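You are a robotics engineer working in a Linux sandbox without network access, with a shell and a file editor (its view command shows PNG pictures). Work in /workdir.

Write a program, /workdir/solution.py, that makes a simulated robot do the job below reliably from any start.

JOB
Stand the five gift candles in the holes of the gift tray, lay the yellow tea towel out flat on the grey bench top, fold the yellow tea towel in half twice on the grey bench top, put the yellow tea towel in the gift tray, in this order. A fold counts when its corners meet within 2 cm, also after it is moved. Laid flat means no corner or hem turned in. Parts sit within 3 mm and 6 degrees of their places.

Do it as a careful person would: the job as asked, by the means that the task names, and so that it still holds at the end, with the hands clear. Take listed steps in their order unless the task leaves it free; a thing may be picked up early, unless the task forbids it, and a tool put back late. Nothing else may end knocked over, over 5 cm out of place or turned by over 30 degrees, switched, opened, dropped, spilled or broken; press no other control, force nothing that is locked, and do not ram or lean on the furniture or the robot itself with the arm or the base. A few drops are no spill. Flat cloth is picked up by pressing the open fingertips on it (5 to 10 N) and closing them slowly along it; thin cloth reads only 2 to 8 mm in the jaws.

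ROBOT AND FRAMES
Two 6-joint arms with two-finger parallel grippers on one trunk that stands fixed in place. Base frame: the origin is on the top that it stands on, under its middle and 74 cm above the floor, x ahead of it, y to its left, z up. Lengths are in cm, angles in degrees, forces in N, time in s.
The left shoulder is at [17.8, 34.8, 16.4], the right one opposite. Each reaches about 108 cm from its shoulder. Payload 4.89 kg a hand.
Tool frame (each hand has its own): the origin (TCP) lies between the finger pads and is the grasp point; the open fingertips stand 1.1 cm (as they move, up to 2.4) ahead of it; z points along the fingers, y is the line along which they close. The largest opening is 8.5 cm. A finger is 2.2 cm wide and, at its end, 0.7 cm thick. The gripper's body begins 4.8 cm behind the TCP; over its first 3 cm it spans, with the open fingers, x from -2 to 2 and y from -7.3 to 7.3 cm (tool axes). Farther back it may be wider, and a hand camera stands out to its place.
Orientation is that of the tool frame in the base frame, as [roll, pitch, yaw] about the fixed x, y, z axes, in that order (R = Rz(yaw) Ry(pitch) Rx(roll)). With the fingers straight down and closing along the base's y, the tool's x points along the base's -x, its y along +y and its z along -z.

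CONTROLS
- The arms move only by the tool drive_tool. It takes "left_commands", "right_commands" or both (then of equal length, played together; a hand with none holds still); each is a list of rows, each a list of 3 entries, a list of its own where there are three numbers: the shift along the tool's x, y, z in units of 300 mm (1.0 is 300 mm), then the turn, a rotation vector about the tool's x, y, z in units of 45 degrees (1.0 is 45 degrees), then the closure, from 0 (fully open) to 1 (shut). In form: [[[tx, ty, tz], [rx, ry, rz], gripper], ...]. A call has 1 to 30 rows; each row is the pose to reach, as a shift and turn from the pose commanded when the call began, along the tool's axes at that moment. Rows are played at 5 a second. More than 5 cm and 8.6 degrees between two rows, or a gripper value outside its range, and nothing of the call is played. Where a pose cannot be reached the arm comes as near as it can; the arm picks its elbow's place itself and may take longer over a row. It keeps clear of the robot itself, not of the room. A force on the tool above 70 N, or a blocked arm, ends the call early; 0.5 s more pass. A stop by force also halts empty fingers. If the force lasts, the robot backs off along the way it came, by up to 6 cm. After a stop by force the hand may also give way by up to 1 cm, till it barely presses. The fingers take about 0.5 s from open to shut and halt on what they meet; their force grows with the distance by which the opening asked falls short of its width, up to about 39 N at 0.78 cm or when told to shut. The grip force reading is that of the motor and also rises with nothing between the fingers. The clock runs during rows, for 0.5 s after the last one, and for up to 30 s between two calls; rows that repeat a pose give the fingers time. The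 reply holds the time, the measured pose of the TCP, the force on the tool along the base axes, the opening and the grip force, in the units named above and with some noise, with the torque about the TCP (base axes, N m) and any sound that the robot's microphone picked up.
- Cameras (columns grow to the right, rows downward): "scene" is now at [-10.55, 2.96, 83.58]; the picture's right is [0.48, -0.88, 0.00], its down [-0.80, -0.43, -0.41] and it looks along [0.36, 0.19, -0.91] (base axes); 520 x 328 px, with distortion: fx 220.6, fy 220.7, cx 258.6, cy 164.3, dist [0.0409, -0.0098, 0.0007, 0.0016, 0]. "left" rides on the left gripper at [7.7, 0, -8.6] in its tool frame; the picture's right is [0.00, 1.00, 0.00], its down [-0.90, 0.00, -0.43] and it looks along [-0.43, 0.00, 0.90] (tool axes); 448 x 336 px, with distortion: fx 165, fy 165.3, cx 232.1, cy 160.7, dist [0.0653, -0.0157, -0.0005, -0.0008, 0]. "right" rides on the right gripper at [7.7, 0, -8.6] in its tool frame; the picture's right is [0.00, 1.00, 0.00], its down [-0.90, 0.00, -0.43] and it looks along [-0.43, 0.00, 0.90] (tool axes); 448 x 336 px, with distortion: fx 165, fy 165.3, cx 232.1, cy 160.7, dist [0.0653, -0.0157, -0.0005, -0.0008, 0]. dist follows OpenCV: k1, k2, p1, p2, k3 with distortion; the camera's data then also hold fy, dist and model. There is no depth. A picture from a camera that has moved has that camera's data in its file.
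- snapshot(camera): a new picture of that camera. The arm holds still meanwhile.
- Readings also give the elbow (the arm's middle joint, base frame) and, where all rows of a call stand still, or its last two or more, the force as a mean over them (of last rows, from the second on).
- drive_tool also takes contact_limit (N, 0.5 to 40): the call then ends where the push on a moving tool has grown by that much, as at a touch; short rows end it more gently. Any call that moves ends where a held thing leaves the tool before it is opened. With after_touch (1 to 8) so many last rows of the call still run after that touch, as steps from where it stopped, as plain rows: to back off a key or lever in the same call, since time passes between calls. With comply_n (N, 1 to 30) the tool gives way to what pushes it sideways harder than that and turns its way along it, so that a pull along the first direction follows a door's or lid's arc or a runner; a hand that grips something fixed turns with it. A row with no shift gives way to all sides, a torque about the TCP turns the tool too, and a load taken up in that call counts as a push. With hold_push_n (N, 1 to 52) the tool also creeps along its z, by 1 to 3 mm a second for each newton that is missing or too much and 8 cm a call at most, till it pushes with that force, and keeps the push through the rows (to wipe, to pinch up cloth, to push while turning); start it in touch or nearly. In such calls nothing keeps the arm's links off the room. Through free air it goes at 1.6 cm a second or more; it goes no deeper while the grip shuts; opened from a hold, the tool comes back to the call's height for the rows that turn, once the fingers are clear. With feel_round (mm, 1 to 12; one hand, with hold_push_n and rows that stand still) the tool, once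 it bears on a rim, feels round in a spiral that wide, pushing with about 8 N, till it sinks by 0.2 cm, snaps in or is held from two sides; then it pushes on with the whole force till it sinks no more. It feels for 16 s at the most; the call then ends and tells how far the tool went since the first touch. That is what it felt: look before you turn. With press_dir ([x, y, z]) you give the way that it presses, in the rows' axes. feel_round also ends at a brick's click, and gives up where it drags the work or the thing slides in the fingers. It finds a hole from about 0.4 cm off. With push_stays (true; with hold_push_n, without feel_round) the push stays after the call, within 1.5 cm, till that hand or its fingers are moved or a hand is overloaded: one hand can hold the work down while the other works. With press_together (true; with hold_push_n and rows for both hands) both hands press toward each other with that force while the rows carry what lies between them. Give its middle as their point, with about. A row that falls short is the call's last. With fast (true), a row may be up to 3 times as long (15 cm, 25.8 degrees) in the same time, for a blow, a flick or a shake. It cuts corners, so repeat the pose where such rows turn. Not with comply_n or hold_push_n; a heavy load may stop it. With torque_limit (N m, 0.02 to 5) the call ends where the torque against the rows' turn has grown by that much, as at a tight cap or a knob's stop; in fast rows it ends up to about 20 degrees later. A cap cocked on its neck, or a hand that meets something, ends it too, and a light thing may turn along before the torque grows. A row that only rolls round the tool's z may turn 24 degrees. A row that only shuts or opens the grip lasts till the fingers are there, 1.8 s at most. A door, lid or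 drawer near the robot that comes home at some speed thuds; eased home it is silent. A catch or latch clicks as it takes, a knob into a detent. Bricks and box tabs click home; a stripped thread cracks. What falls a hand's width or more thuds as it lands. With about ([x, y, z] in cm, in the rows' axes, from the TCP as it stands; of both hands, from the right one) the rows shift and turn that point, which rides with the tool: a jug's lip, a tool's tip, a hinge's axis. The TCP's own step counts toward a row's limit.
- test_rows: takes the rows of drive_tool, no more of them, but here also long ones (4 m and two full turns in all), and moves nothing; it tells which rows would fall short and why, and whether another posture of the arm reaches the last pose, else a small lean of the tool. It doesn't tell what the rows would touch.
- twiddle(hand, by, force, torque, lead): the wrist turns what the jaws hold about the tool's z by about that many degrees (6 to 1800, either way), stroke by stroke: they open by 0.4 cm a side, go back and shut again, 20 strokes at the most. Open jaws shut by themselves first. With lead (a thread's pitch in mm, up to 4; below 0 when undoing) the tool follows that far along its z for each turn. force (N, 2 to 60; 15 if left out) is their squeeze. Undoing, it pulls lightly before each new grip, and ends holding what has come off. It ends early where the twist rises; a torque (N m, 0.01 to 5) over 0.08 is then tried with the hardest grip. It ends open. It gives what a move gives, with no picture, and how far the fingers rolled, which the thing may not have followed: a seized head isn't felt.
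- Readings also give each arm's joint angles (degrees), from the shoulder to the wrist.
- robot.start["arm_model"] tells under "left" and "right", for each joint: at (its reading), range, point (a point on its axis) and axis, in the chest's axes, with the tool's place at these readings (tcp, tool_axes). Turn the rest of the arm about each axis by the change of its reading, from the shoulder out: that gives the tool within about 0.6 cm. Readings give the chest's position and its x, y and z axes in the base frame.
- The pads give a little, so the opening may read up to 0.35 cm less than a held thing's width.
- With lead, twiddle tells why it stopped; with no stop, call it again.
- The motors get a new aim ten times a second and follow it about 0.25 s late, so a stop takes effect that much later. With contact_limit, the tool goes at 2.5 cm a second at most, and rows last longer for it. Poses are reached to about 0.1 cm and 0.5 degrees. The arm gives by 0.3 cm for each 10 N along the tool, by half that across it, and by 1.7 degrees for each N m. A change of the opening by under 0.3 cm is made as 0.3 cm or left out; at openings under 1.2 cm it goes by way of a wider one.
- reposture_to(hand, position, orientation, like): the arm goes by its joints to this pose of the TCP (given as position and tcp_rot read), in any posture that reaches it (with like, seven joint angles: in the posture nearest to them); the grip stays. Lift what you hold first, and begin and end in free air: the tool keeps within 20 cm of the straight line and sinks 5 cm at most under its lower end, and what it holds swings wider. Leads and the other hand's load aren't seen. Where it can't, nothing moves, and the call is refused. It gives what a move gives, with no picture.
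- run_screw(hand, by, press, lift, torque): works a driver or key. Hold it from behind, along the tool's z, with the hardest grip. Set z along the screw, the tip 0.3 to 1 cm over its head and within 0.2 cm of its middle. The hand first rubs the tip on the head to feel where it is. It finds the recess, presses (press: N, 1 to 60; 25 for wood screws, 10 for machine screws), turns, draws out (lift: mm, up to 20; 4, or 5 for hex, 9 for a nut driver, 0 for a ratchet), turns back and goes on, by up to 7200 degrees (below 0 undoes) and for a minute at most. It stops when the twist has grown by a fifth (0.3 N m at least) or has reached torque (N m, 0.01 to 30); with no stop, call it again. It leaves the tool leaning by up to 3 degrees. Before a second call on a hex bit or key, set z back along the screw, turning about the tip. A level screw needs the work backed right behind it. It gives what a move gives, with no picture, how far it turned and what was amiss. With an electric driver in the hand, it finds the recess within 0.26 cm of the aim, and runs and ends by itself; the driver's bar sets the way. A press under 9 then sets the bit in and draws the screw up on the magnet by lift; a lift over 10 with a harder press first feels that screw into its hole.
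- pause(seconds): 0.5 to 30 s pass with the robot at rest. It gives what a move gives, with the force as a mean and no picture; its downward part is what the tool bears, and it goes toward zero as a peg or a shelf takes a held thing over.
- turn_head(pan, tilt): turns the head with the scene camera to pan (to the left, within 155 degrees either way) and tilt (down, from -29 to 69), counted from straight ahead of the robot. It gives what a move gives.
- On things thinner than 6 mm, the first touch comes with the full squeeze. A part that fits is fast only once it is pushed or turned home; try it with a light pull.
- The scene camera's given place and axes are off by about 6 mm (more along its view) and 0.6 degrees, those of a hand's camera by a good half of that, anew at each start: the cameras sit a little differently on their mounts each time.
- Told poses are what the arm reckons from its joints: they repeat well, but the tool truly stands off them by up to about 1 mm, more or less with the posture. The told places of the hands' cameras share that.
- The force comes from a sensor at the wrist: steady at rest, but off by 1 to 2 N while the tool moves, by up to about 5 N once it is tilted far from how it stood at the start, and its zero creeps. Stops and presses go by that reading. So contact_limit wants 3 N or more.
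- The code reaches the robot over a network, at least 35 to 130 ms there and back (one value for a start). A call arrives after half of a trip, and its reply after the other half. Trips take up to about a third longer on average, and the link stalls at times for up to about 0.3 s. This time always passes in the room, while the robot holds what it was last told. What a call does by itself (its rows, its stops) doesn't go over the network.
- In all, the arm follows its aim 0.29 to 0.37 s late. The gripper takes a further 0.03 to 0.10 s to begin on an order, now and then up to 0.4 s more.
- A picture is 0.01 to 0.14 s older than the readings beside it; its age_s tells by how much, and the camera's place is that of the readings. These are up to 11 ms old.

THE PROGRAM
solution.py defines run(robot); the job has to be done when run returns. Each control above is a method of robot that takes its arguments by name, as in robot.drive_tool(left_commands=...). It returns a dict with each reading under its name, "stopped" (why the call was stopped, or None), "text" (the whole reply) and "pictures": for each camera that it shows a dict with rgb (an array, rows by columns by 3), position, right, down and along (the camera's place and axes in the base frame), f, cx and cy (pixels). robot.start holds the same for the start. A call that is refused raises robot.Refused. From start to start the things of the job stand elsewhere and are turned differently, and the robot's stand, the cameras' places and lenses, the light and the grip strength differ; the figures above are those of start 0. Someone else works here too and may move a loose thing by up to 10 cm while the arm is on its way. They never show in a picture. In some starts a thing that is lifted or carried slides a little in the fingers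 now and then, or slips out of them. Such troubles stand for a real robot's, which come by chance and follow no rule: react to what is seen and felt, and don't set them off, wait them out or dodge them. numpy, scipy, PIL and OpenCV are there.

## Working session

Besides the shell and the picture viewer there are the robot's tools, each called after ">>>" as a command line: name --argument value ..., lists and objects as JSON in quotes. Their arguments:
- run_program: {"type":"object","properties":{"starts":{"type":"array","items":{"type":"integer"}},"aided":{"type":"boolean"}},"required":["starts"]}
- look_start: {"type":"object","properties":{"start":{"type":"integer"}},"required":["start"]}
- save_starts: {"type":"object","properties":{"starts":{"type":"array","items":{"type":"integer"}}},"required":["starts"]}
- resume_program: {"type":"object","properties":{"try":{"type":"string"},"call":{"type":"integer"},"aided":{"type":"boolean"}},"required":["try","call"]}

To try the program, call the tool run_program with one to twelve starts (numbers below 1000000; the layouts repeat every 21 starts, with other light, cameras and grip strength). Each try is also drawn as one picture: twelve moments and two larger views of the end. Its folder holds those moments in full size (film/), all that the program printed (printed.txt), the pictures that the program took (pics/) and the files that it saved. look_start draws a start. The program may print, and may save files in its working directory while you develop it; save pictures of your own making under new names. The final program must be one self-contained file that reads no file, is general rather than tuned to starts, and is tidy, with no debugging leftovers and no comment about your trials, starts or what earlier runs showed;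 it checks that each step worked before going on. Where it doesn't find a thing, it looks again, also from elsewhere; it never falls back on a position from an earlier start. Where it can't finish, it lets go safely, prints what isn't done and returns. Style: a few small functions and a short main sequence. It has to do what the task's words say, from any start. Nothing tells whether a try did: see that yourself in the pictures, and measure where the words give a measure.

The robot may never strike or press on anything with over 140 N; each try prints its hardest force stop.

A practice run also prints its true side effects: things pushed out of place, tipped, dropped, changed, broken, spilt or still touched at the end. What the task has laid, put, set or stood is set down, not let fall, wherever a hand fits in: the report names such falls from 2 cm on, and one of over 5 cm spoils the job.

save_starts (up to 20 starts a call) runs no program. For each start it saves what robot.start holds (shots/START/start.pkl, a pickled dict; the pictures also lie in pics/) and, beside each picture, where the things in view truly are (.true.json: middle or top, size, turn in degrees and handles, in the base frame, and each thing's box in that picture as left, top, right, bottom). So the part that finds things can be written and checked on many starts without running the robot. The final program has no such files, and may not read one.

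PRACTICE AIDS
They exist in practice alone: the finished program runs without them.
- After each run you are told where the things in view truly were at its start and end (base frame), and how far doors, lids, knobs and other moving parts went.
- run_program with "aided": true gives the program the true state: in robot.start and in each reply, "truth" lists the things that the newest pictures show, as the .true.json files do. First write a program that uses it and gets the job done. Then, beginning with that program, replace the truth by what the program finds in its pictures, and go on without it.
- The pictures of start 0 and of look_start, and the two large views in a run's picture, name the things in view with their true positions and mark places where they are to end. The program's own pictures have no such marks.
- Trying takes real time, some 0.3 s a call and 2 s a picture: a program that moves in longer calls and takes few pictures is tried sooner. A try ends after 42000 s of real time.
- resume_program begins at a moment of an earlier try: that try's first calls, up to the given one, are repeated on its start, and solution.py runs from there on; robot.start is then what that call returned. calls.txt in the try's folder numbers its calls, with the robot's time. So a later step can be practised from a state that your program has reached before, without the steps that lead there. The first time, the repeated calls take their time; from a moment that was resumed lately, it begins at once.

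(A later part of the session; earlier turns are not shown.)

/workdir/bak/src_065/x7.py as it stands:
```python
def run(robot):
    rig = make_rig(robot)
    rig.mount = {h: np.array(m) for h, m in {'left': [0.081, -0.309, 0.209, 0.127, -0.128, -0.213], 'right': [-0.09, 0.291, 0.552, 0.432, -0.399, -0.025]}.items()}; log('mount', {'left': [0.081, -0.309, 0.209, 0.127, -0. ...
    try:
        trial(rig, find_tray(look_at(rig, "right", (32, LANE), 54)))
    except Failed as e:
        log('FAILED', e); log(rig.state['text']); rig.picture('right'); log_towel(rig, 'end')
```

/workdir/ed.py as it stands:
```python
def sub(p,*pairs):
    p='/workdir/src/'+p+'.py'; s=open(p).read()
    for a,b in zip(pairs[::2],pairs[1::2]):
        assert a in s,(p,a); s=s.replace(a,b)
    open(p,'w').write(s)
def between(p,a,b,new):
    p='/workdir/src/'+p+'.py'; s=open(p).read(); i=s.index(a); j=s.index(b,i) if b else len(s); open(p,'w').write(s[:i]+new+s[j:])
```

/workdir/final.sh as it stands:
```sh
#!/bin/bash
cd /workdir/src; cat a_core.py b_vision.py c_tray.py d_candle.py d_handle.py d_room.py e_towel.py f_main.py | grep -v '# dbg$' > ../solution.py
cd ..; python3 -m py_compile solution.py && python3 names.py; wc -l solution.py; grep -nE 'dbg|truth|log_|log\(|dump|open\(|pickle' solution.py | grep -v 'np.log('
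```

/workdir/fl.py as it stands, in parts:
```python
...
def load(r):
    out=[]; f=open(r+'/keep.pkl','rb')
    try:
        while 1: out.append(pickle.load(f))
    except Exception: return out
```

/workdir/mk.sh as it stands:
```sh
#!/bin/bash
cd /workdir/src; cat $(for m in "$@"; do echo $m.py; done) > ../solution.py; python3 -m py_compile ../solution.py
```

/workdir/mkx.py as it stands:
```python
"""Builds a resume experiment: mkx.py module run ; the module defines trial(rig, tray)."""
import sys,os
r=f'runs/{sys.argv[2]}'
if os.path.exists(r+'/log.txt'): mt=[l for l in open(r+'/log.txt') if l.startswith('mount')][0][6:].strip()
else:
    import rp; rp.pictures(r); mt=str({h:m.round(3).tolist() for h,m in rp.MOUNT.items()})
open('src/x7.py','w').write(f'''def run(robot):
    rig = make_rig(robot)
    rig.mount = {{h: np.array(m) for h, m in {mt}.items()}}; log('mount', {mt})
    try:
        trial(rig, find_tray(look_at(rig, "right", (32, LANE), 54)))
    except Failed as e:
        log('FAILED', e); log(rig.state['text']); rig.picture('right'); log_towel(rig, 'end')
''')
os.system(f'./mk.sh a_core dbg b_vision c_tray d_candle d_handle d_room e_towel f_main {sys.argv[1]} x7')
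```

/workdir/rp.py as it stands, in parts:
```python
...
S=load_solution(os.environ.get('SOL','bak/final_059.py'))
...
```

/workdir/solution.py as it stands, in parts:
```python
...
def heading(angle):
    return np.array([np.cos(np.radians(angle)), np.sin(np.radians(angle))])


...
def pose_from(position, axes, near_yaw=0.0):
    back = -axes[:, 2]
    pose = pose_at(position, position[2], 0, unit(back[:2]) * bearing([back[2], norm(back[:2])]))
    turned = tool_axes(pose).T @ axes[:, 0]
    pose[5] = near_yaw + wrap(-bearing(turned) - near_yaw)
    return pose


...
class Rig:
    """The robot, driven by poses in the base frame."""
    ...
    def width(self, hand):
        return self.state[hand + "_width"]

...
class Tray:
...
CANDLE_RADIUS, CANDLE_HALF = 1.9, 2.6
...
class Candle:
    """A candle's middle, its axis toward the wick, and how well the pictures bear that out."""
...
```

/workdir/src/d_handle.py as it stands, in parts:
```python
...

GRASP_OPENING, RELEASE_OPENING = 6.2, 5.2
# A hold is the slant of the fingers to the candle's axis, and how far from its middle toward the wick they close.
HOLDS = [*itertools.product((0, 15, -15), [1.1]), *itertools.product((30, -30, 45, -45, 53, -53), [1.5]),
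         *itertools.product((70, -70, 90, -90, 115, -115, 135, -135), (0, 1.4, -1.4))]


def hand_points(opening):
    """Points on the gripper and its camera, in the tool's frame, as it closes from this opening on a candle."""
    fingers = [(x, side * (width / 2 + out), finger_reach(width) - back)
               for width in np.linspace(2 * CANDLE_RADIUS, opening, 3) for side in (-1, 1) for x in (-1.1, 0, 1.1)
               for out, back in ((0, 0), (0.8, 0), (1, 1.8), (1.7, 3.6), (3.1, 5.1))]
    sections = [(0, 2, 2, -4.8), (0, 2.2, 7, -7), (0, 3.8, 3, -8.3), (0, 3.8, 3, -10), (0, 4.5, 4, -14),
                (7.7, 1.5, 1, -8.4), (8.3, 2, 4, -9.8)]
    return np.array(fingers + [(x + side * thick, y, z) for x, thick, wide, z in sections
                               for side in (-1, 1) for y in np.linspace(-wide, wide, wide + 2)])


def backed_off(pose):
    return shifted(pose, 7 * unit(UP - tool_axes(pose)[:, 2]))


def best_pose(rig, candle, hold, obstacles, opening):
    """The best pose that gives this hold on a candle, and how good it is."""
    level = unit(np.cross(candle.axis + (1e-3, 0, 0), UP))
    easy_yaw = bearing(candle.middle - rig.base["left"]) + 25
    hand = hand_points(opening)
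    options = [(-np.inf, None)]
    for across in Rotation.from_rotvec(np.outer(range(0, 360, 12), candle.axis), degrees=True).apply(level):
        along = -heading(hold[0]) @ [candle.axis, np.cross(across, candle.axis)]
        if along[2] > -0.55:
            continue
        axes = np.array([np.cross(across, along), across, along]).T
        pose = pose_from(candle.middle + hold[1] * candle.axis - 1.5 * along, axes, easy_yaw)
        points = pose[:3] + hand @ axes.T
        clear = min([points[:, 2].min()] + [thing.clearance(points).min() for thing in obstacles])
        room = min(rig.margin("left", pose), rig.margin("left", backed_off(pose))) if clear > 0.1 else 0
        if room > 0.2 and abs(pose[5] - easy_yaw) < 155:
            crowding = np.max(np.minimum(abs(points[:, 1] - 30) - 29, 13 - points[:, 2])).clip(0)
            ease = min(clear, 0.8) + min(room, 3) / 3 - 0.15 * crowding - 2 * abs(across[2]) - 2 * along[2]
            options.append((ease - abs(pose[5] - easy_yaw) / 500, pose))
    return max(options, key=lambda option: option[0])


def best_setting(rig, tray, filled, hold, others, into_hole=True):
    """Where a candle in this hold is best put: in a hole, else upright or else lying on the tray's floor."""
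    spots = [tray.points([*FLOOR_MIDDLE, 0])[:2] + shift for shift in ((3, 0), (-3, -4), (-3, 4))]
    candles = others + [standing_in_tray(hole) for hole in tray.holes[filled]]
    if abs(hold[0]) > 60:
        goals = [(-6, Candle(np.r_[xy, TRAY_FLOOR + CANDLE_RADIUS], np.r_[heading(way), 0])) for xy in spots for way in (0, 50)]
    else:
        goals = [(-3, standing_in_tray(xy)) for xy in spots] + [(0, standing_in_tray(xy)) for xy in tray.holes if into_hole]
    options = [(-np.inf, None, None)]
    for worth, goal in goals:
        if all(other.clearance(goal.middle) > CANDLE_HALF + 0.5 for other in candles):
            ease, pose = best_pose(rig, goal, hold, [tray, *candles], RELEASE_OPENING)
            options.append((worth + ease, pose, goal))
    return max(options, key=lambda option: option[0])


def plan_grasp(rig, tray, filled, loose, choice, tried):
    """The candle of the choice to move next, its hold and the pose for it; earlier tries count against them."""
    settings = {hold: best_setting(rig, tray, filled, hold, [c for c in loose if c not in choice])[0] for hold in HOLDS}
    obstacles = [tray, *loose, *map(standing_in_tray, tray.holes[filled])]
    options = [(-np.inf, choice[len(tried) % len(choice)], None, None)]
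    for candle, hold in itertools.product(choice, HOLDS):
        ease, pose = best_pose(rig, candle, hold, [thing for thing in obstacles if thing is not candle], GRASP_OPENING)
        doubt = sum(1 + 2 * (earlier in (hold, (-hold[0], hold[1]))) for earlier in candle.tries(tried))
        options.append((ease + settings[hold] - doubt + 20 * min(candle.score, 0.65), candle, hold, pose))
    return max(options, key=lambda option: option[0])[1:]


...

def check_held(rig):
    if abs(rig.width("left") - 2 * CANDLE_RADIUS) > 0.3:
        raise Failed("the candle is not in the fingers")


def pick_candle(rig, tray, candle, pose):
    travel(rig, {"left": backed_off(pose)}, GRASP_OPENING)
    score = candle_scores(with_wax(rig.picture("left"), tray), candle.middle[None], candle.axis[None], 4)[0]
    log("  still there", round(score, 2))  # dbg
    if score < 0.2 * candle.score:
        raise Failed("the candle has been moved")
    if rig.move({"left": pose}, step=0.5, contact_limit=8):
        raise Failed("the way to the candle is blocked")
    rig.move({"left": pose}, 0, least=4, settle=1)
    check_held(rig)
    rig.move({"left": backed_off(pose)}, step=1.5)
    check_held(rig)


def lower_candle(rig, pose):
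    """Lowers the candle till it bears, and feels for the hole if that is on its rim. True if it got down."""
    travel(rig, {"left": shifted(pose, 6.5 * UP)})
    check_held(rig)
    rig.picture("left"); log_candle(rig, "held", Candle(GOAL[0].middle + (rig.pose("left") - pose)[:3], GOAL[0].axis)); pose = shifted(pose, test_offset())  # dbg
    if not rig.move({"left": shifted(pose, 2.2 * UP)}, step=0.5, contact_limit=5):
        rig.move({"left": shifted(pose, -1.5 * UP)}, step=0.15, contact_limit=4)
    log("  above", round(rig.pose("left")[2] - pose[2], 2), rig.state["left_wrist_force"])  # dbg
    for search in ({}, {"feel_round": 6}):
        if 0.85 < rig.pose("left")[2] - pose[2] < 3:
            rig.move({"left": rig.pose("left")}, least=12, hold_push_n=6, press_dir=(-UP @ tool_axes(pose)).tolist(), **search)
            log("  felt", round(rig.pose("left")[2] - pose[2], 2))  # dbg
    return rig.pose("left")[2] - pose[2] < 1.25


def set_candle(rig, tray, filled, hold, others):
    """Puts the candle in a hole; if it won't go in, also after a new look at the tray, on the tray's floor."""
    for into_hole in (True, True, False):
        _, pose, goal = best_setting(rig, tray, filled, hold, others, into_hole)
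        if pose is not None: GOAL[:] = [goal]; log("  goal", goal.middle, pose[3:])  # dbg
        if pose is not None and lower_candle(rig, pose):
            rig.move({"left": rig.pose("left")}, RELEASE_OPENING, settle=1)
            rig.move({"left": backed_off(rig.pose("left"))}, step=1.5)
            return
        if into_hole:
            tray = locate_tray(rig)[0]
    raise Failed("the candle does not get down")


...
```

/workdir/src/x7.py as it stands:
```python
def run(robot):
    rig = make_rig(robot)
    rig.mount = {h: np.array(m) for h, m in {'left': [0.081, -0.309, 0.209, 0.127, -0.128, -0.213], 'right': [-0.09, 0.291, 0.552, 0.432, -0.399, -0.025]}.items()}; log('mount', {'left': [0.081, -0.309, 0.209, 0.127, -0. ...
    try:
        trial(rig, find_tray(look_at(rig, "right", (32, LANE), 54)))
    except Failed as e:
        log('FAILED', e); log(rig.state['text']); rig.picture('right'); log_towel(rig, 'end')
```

```bash
cd /workdir; cp bak/src_065/d_handle.py src/d_handle.py; PYTHONPATH=/workdir python3 - <<'E'
from ed import *
sub('d_handle','''GRASP_OPENING, RELEASE_OPENING = 6.2, 5.2
''','''GRASP_PLAY, RELEASE_PLAY = 2.4, 1.4
''',
'''toward the wick they close.
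HOLDS''','''toward the wick they close.
# In the holds BY_ENDS they close on its two end faces, short of the wick.
BY_ENDS = [(90, None), (-90, None)]
HOLDS''','(0, 1.4, -1.4))]','(0, 1.4, -1.4)), *BY_ENDS]',
'''def hand_points(opening):
    """Points on the gripper and its camera, in the tool's frame, as it closes from this opening on a candle."""
''','''def held_width(hold):
    return 2 * (CANDLE_HALF if hold in BY_ENDS else CANDLE_RADIUS)


def hand_points(widths):
    """Points on the gripper, at these openings, and on its camera, in the tool's frame."""
''','for width in np.linspace(2 * CANDLE_RADIUS, opening, 3) for side','for width in widths for side',
'def best_pose(rig, candle, hold, obstacles, opening):','def best_pose(rig, candle, hold, obstacles, play):',
'hand = hand_points(opening)','hand = hand_points(held_width(hold) + np.linspace(0, play, 3))',
'''        axes = np.array([np.cross(across, along), across, along]).T
        pose = pose_from(candle.middle + hold[1] * candle.axis - 1.5 * along, axes, easy_yaw)
''','''        if hold in BY_ENDS:
            across, offset = np.sign(hold[0]) * candle.axis, -2.4 * along
        else:
            offset = hold[1] * candle.axis - 1.5 * along
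        axes = np.array([np.cross(across, along), across, along]).T
        pose = pose_from(candle.middle + offset, axes, easy_yaw)
''',
'[tray, *candles], RELEASE_OPENING)','[tray, *candles], RELEASE_PLAY)',
'options.append((worth + ease, pose, goal))','options.append((worth + ease - 2 * (hold in BY_ENDS), pose, goal))',
'if thing is not candle], GRASP_OPENING)','if thing is not candle], GRASP_PLAY)',
'''def check_held(rig):
    if abs(rig.width("left") - 2 * CANDLE_RADIUS) > 0.3:''','''def check_held(rig, hold):
    if abs(rig.width("left") - held_width(hold)) > 0.3:''',
'check_held(rig)','check_held(rig, hold)',
'def pick_candle(rig, tray, candle, pose):','def pick_candle(rig, tray, candle, hold, pose):',
'pick_candle(rig, tray, candle, pose)','pick_candle(rig, tray, candle, hold, pose)',
'backed_off(pose)}, GRASP_OPENING)','backed_off(pose)}, held_width(hold) + GRASP_PLAY)',
'def lower_candle(rig, pose):','def lower_candle(rig, hold, pose):','and lower_candle(rig, pose)','and lower_candle(rig, hold, pose)',
'rig.pose("left")}, RELEASE_OPENING,','rig.pose("left")}, held_width(hold) + RELEASE_PLAY,')
E
grep -n "_OPENING" src/{d_*,e_towel,f_main}.py | grep -v FULL_; ./final.sh
cat > /tmp/cov.py <<'E'
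import sys; sys.path.insert(0,'/workdir')
import pickle,numpy as np
from rp import S
class R: start=pickle.load(open('/workdir/shots/7/start.pkl','rb'))
rig=S.Rig(R)
tray=S.Tray((34,12),129)
for b in (-40,-15,20,60):
  for r in (8.5,9.5,10.2,11,12,13,15):
    line=''
    for th in range(0,180,15):
        xy=rig.base['left'][:2]+r*S.heading(b); c=S.Candle(np.r_[xy,1.9],np.r_[S.heading(b+th),0],0.8)
        ok=[h for h in S.HOLDS if S.best_pose(rig,c,h,[tray],2.4)[1] is not None]
        line+=' .' if not ok else ' E' if ok[0] in S.BY_ENDS else ' G'
    print(b,r,line,flush=True)
E
SOL=solution.py python3 /tmp/cov.py
```

```text
undefined set()
unused set()
1339 solution.py
-40 8.5  . . . . . . . . . . . .
-40 9.5  G G . . . E E E . . . G
-40 10.2  G G . . . E E E . . G G
-40 11  G G G . E E E E E . G G
-40 12  G G G E E E E E E G G G
-40 13  G G G G G E E E G G G G
-40 15  G G G G G G E E G G G G
-15 8.5  . . . . . . . . . . . .
-15 9.5  G G . . . E E E . . . G
-15 10.2  G G . . . E E E . . G G
-15 11  G G G . E E E E E . G G
-15 12  G G G E E E E E E G G G
-15 13  G G G G G E E E G G G G
-15 15  G G G G G G E G G G G G
20 8.5  . . . . . . . . . . . .
20 9.5  G G . . . E E E . . . G
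20 10.2  G G . . . E E E . . G G
20 11  G G G . E E E E E . G G
20 12  G G G E E E E E E G G G
20 13  G G G G G E E E G G G G
20 15  G G G G G G E G G G G G
60 8.5  . . . . . . . . . . . .
60 9.5  G G . . . E E E . . . G
60 10.2  G G . . . E E E . . G G
60 11  G G G . E E E E E . G G
60 12  G G G E E E E E E G G G
60 13  G G G G G E E E G G G G
60 15  G G G G G G E G G G G G
```

```bash
cd /workdir; SOL=bak/final_065.py python3 mkx.py y5 065_start217; sed -i 's/trial(rig, find_tray(look_at(rig, "right", (32, LANE), 54)))/trial(rig, None)/' solution.py; tail -9 solution.py
```

```text
def trial(rig, tray):
    stand_candles(rig)
def run(robot):
    rig = make_rig(robot)
    rig.mount = {h: np.array(m) for h, m in {'left': [-0.063, 0.058, 0.709, -0.065, -0.163, -0.023], 'right': [-0.081, 0.124, -0.26, 0.068, 0.061, 0.104]}.items()}; log('mount', {'left': [-0.063, 0.058, 0.709, -0.065, -0.163, -0.023], 'right': [-0.081, 0.124, -0.26, 0.068, 0.061, 0.104]})
    try:
        trial(rig, None)
    except Failed as e:
        log('FAILED', e); log(rig.state['text']); rig.picture('right'); log_towel(rig, 'end')
```

>>> resume_program --try "065_start217" --call 173 --aided true

```text
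start 217: the program ran to its end; ended at 604 s after 80 calls; force stops 0; side effects: none; picture: runs/066_start217/film.png
truly, at the start (base frame, cm): gift tray middle [30.9, 15.0, 1.5], turned 129.0 degrees; gift candle middle [51.8, 48.6, 3.5], turned -171.0 degrees; gift candle middle [43.8, 45.7, 3.5], turned 98.0 degrees; gift candle middle [37.1, 44.7, 3.5], turned 98.0 degrees; gift candle middle [30.4, 43.7, 3.5], turned 98.0 degrees; gift candle middle [19.5, 42.5, 3.0], turned -173.0 degrees; yellow tea towel middle [30.2, -16.4, 2.1], its own corners [[18.7, -20.4, 0.1], [26.0, -14.0, 0.1], [28.5, -10.2, 2.6], [48.0, -25.6, 1.9]], 27% lying open; grey bench top top [15.7, -10.4, 0.0], turned -90.0 degrees; gift tray top [32.8, 12.7, 0.5], turned 129.0 degrees; tealight pack middle [49.2, -46.8, 1.0], turned 93.0 degrees; green t-shirt middle [15.7, 69.3, 3.6], its own corners (two of the hem, then the upper outer ends) [[23.6, 69.0, 0.3], [16.1, 67.1, 0.2], [13.8, 79.3, 0.1], [21.6, 62.2, 0.3]], the middle of its top edge [6.3, 74.6, 0.2], 18% lying open; birthday candle pack middle [41.4, -46.8, 0.9], turned 93.0 degrees; candle board middle [37.1, 44.7, 0.5], turned 98.0 degrees; matchbox middle [33.8, -46.8, 0.8], turned 93.0 degrees
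truly, at the end (base frame, cm): gift tray middle [31.0, 15.0, 1.5], turned 129.0 degrees; gift candle middle [28.7, 27.8, 3.1], turned 117.0 degrees; gift candle middle [14.2, 16.2, 3.1], turned 51.0 degrees; gift candle middle [33.5, 31.7, 3.1], turned 75.0 degrees; gift candle middle [23.9, 24.0, 3.1], turned 62.0 degrees; gift candle middle [18.9, 20.1, 3.1], turned 154.0 degrees; yellow tea towel middle [32.9, -21.7, 1.8], its own corners [[19.1, -19.7, 0.1], [28.0, -16.7, 0.1], [32.5, -18.0, 0.1], [51.5, -31.8, 0.1]], 28% lying open; grey bench top top [15.7, -10.4, 0.0], turned -90.0 degrees; gift tray top [32.8, 12.7, 0.5], turned 129.0 degrees; tealight pack middle [49.2, -46.8, 1.0], turned 93.0 degrees; birthday candle pack middle [41.4, -46.8, 0.9], turned 93.0 degrees; green mailer right inner wall middle [39.5, -58.6, 0.2], turned to 0.0 degrees (shut 90.0, open 0.0); green mailer right wall top middle [39.5, -62.1, 0.2], turned to 0.0 degrees (shut 90.0, open 0.0); matchbox middle [33.8, -46.8, 0.8], turned 93.0 degrees; green mailer right front ear middle [48.6, -66.7, 0.2], turned to -0.0 degrees (shut 90.0, open 0.0); green mailer right outer wall middle [39.5, -65.7, 0.2], turned to -0.0 degrees (shut 90.0, open 0.0)
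truly, parts that move: green mailer right inner wall turns from 90 (shut) to 0 (open) degrees: 0 at the start, 0 to 0 on the way, 0 at the end; green mailer right wall top turns from 90 (shut) to 0 (open) degrees: 0 at the start, 0 to 0 on the way, 0 at the end; green mailer right front ear turns from 90 (shut) to 0 (open) degrees: -0 at the start, -0 to -0 on the way, -0 at the end; green mailer right outer wall turns from 90 (shut) to 0 (open) degrees: -0 at the start, -0 to -0 on the way, -0 at the end; green mailer front wall turns from 90 (shut) to 0 (open) degrees: 0 at the start, 0 to 0 on the way, 0 at the end
Looking at the candles anew: the left hand can't reach [20. 37. 13.]
```

```bash
cd /workdir; cut -c1-190 runs/066_start217/log.txt | head -90
```

```text
mount {'left': [-0.063, 0.058, 0.709, -0.065, -0.163, -0.023], 'right': [-0.081, 0.124, -0.26, 0.068, 0.061, 0.104]}
   . 1 t=426.5 right [ 46.01 -52.04  22.01   0.2   -0.1   -0.1 ] F [-0.2, 0.2, 0.1] w 8.53 0.1
   . 2 t=428.0 left [49.01 20.02 32.98 25.    0.4   0.27] F [-1.9, 0.0, -0.7] w 8.53 0.1
  contrast 0.61
   . 4 t=432.6 left [ 27.2   28.37  32.94  13.46 -28.06 -80.29] F [-1.0, -0.4, 0.4] w 8.53 0.0
   . 6 t=436.9 left [52.77 44.09 36.04 25.    0.1   0.02] F [-2.2, -0.3, -0.1] w 8.53 0.0
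   . 8 t=440.5 left [32.49 20.09 18.88 25.   -0.16  0.06] F [-1.3, 0.1, -0.2] w 8.53 0.1
# survey 9 440.5 [31.04 15.03] 129.0 [1 1 1 0 1]
  scores [0.86 0.42 0.37]
   . 10 t=448.7 left [23.99 30.89 15.03 25.   -0.21 -0.04] F [-1.4, -0.4, -0.4] w 8.53 0.0
   . 12 t=451.1 left [23.87 46.84 14.98 24.9   0.    0.  ] F [-1.6, -0.1, -0.6] w 8.53 0.0
   . 14 t=453.5 left [35.   38.92 14.97 25.1   0.23  0.32] F [-1.8, 0.4, -0.5] w 8.53 0.0
  inspect 15 [ 0.08 -0.35 -0.45] 90:90 s0.86 [ 0.04 -0.13  0.02] 90:90 s0.65
  hold (-90, None) [16.36 39.07  1.9 ] [ 17.91  38.2    3.51  41.85 -23.51 -29.33]
   . 16 t=458.7 left [ 20.38  36.83   9.94  41.87 -23.47 -29.36] F [-2.6, -0.2, 0.2] w 7.63 0.1
  still there 0.89
   . 18 t=462.7 left [ 17.96  38.28   3.5   41.87 -23.47 -29.36] F [-2.6, 0.0, -0.3] w 7.63 0.1
   . 19 t=464.9 left [ 17.93  38.15   3.48  41.82 -23.56 -29.4 ] F [-2.5, 0.1, -0.5] w 5.15 38.9
   !! margin left -3.1 [ 18.42  37.88   4.76  41.82 -23.55 -29.39]
   . 20 t=466.7 left [ 20.35  36.77   9.98  41.82 -23.56 -29.4 ] F [-2.5, 0.1, -1.5] w 5.15 38.3
  goal [35.86 12.77  2.4 ] [ 0.  0. 90.]
TROUBLE the left hand can't reach [20. 37. 13.]
   !! margin left -0.9 [ 20.35  36.77   9.98  41.82 -23.56 -29.4 ]
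   . 21 t=468.3 left [ 20.34  36.77   9.97  41.82 -23.56 -29.4 ] F [-2.2, 0.0, -1.5] w 5.15 38.9
   !! margin left -0.9 [ 20.34  36.77   9.47  41.82 -23.56 -29.4 ]
   . 22 t=472.0 left [ 20.37  36.77   3.51  41.82 -23.56 -29.4 ] F [-2.8, 0.0, 0.3] w 5.15 38.9
   ! stopped in row 15 (left hand): the force on the to
   !! margin left -0.9 [ 20.37  36.77   3.51  41.82 -23.56 -29.4 ]
   . 23 t=473.2 left [ 20.37  36.77   3.51  41.82 -23.56 -29.4 ] F [-3.1, -0.1, -0.4] w 7.56 0.1
   . 24 t=474.9 left [ 22.83  35.39   9.89  41.73 -23.51 -29.4 ] F [-2.7, -0.2, -0.2] w 7.56 0.0
   . 25 t=478.3 left [48.93 19.92 32.99 25.   -0.27  0.03] F [-1.8, 0.4, -1.0] w 8.53 0.0
  contrast 0.63
   . 27 t=482.9 left [ 27.1   28.29  32.94  13.8  -27.92 -79.77] F [-0.8, -0.3, -0.2] w 8.53 0.0
   . 29 t=487.2 left [53.08 43.95 35.95 25.2   0.02 -0.18] F [-1.6, 0.1, 0.0] w 8.53 0.0
   . 31 t=490.8 left [32.31 20.14 18.97 24.7  -0.02  0.18] F [-1.2, 0.2, -0.5] w 8.53 0.1
# survey 32 490.8 [31.03 15.01] 128.9 [1 1 1 0 1]
  scores [0.85]
   . 33 t=498.9 left [26.18 29.32 14.96 25.3   0.03 -0.36] F [-2.0, 0.0, -0.1] w 8.53 0.1
   . 35 t=501.3 left [26.06 45.27 15.08 24.9  -0.    0.  ] F [-1.8, 0.2, -0.2] w 8.53 0.0
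   . 37 t=503.6 left [37.14 37.28 14.94 24.9  -0.    0.  ] F [-1.9, 0.0, -0.1] w 8.53 0.0
  inspect 38 [ 0.12 -0.22 -0.4 ] 90:90 s0.85 [-0.01 -0.11 -0.04] 90:90 s0.76
  hold (-90, None) [19.13 37.39  1.93] [ 20.35  36.68   3.87  31.09 -18.15 -30.28]
   . 39 t=508.6 left [ 22.24  35.57  10.6   31.19 -18.18 -29.97] F [-2.1, -0.1, 0.4] w 7.63 0.1
  still there 0.87
   . 41 t=512.6 left [ 20.38  36.65   3.84  31.11 -18.5  -30.47] F [-1.3, 0.4, 0.5] w 7.63 0.1
   . 42 t=514.4 left [ 20.28  36.61   3.86  30.81 -18.03 -30.47] F [-2.0, 0.5, 0.1] w 5.15 38.7
   !! margin left -0.3 [ 20.67  36.4    5.19  30.87 -18.05 -30.43]
   . 43 t=516.2 left [ 22.28  35.63  10.55  31.39 -18.02 -30.13] F [-2.2, 0.2, -1.5] w 5.15 38.4
  goal [35.85 12.75  2.4 ] [ 0.  0. 90.]
   . 44 t=521.6 left [35.84 12.84 11.31 -0.1  -0.   90.2 ] F [-0.1, -0.3, -0.1] w 5.15 38.4
  held 45 [-0.14  0.06 -0.11] 90:90 s0.00
   . 46 t=524.3 left [35.81 12.72  7.04 -0.   -0.   90.2 ] F [0.3, -0.2, 0.1] w 5.15 38.9
   . 47 t=528.3 left [35.84 12.72  4.93  0.   -0.   89.7 ] F [0.0, -0.2, 0.8] w 5.15 38.8
   ! stopped in row 17 (left hand): the force on the to
  above 0.13 [0.0, -0.2, 0.8]
   . 48 t=529.7 left [35.84 12.72  4.93  0.   -0.   89.7 ] F [-0.1, -0.1, 0.3] w 6.62 0.1
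   . 49 t=531.5 left [35.88 12.76 11.95 -0.1   0.   89.7 ] F [-0.3, -0.2, -0.2] w 6.62 0.1
   . 50 t=535.8 left [49.04 19.99 32.94 25.3   0.29  0.24] F [-1.7, 0.2, -0.6] w 8.53 0.0
  contrast 0.61
   . 52 t=540.4 left [ 27.16  28.49  32.93  13.59 -28.21 -80.08] F [-1.1, -0.5, 0.0] w 8.53 0.0
   . 54 t=544.7 left [52.9  43.91 36.03 24.7  -0.19 -0.22] F [-1.8, -0.2, -0.5] w 8.53 0.0
   . 56 t=548.2 left [32.39 20.05 19.12 25.3   0.04  0.1 ] F [-1.1, 0.4, 0.1] w 8.53 0.1
# survey 57 548.2 [31.02 15.02] 128.9 [1 1 1 0 1]
  scores [0.61]
   . 58 t=556.6 left [43.08  3.77 15.02 24.8  -0.1  -0.02] F [-1.9, 0.7, -0.2] w 8.53 0.2
   . 60 t=559.2 left [42.95 19.86 15.   25.    0.29  0.24] F [-1.4, -0.1, -0.5] w 8.53 0.1
   . 62 t=561.7 left [54.03 11.71 14.92 25.2  -0.13 -0.3 ] F [-1.7, 0.5, -0.6] w 8.53 0.1
  inspect 63 [ 0.58  0.02 -1.57] 25:90 s0.61 [ 0.08 -0.07  0.03] 90:90 s0.76
  hold (-45, 1.5) [35.82 11.73  2.4 ] [38.38 11.73  3.46 45.   -0.07 -0.09]
   . 64 t=566.3 left [40.98 11.76  9.92 45.    0.03 -0.06] F [-2.3, 0.2, -0.5] w 6.23 0.0
  still there 0.67
   . 66 t=570.2 left [38.44 11.7   3.51 44.9   0.03 -0.06] F [-2.2, 0.2, -0.1] w 6.23 0.0
   . 67 t=572.9 left [38.39 11.75  3.51 44.9   0.03 -0.06] F [-2.5, 0.7, 0.0] w 3.71 37.8
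   . 68 t=574.6 left [41.07 11.71  9.9  45.   -0.32  0.09] F [-2.8, 0.4, -1.5] w 3.71 37.0
  goal [18.97 20.08  3.1 ] [-13.91 -42.8   72.  ]
   . 69 t=579.9 left [ 18.64  19.09  12.2  -13.71 -42.65  71.98] F [0.0, -0.8, -0.1] w 3.71 37.8
  held 70 [-0.09  0.03 -0.11] 0:1 s0.00
   . 71 t=582.5 left [ 18.68  19.1    7.8  -13.71 -42.65  71.98] F [0.4, -0.7, -0.2] w 3.71 37.6
   . 72 t=586.6 left [ 18.64  19.07   5.73 -14.03 -42.86  72.18] F [-0.2, -0.5, 1.6] w 3.71 37.3
   ! stopped in row 17 (left hand): the force on the to
  above 0.07 [-0.2, -0.5, 1.6]
   . 73 t=587.9 left [ 18.64  19.07   5.73 -14.03 -42.86  72.18] F [0.1, -0.5, 0.8] w 5.26 0.0
   . 74 t=589.7 left [ 17.79  16.56  12.16 -14.14 -42.83  72.13] F [0.3, -0.4, 0.2] w 5.26 0.1
   . 75 t=594.5 left [48.97 19.81 32.94 25.    0.    0.  ] F [-1.5, 0.1, -0.4] w 8.53 0.1
  contrast 0.61
   . 77 t=599.0 left [ 27.16  28.41  33.09  13.68 -28.15 -80.4 ] F [-1.4, 0.1, 0.0] w 8.53 0.1
   . 79 t=603.4 left [52.93 44.07 36.   25.    0.    0.  ] F [-1.7, 0.2, 0.1] w 8.53 0.1
# survey 80 603.4 [31.09 15.05] 128.8 [1 1 1 1 1]
  scores []
```

```bash
cd /workdir; ./final.sh; cp solution.py bak/final_067.py; rm -rf bak/src_067; cp -r src bak/src_067; cat st.py; SOL=bak/final_065.py python3 st.py '065_start2[123][1345689]' ; cp v/a.png v/b.png
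```

```text
undefined set()
unused set()
1339 solution.py
"""st.py 'runs glob': the last accepted flat / once folded / twice folded surveys of each run -> v/a.png"""
import sys,glob,numpy as np
from rp import *
from multiprocessing import Pool
def one(r):
    ps=[p for p in pictures(r) if is_survey(p)][-9:]; T=[]
    for p in ps:
        t=S.Towel(p,S.find_tray(p)); T.append((p,t,*kind(t)))
    i=max(k for k,x in enumerate(T) if x[2]==1 and x[3]<3)
    j=min(k for k,x in enumerate(T) if k>i and x[2]==3)
    out=[];txt=r[5:]
    for k in (i-2,i,j):
        p,t,kd,m,c=T[k]; out.append((draw(t,False),f"{r[-3:]}:{p['call']} {m:.1f}")); txt+=f" | {p['call']} k{kd} {m:.2f} area {details(t,*c)[2]}"
    return out,txt
if __name__=='__main__':
    R=Pool(4).map(one,sorted(glob.glob('runs/'+sys.argv[1])))
    for _,t in R: print(t)
    A=[x for o,_ in R for x in o]
    mont([a for a,_ in A],'v/a.png',9,0.65,[b for _,b in A])
065_start213 | 440 k0 0.72 area -0.12 | 469 k1 0.70 area 0.1 | 508 k3 0.53 area 0.42
065_start214 | 266 k0 0.57 area -0.12 | 294 k1 0.87 area 0.09 | 331 k3 0.49 area 0.39
065_start215 | 291 k0 0.58 area 0.06 | 322 k1 0.71 area 0.08 | 359 k3 0.53 area 0.29
065_start216 | 290 k0 0.43 area -0.11 | 318 k1 0.66 area 0.0 | 355 k3 0.56 area 0.4
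065_start218 | 377 k0 0.70 area 0.15 | 405 k1 0.68 area 0.26 | 442 k3 0.70 area 0.49
065_start219 | 342 k0 0.72 area -0.0 | 370 k1 0.71 area 0.1 | 408 k3 0.75 area 0.5
065_start221 | 295 k0 0.59 area 0.0 | 323 k1 0.70 area 0.15 | 360 k3 0.47 area 0.36
```

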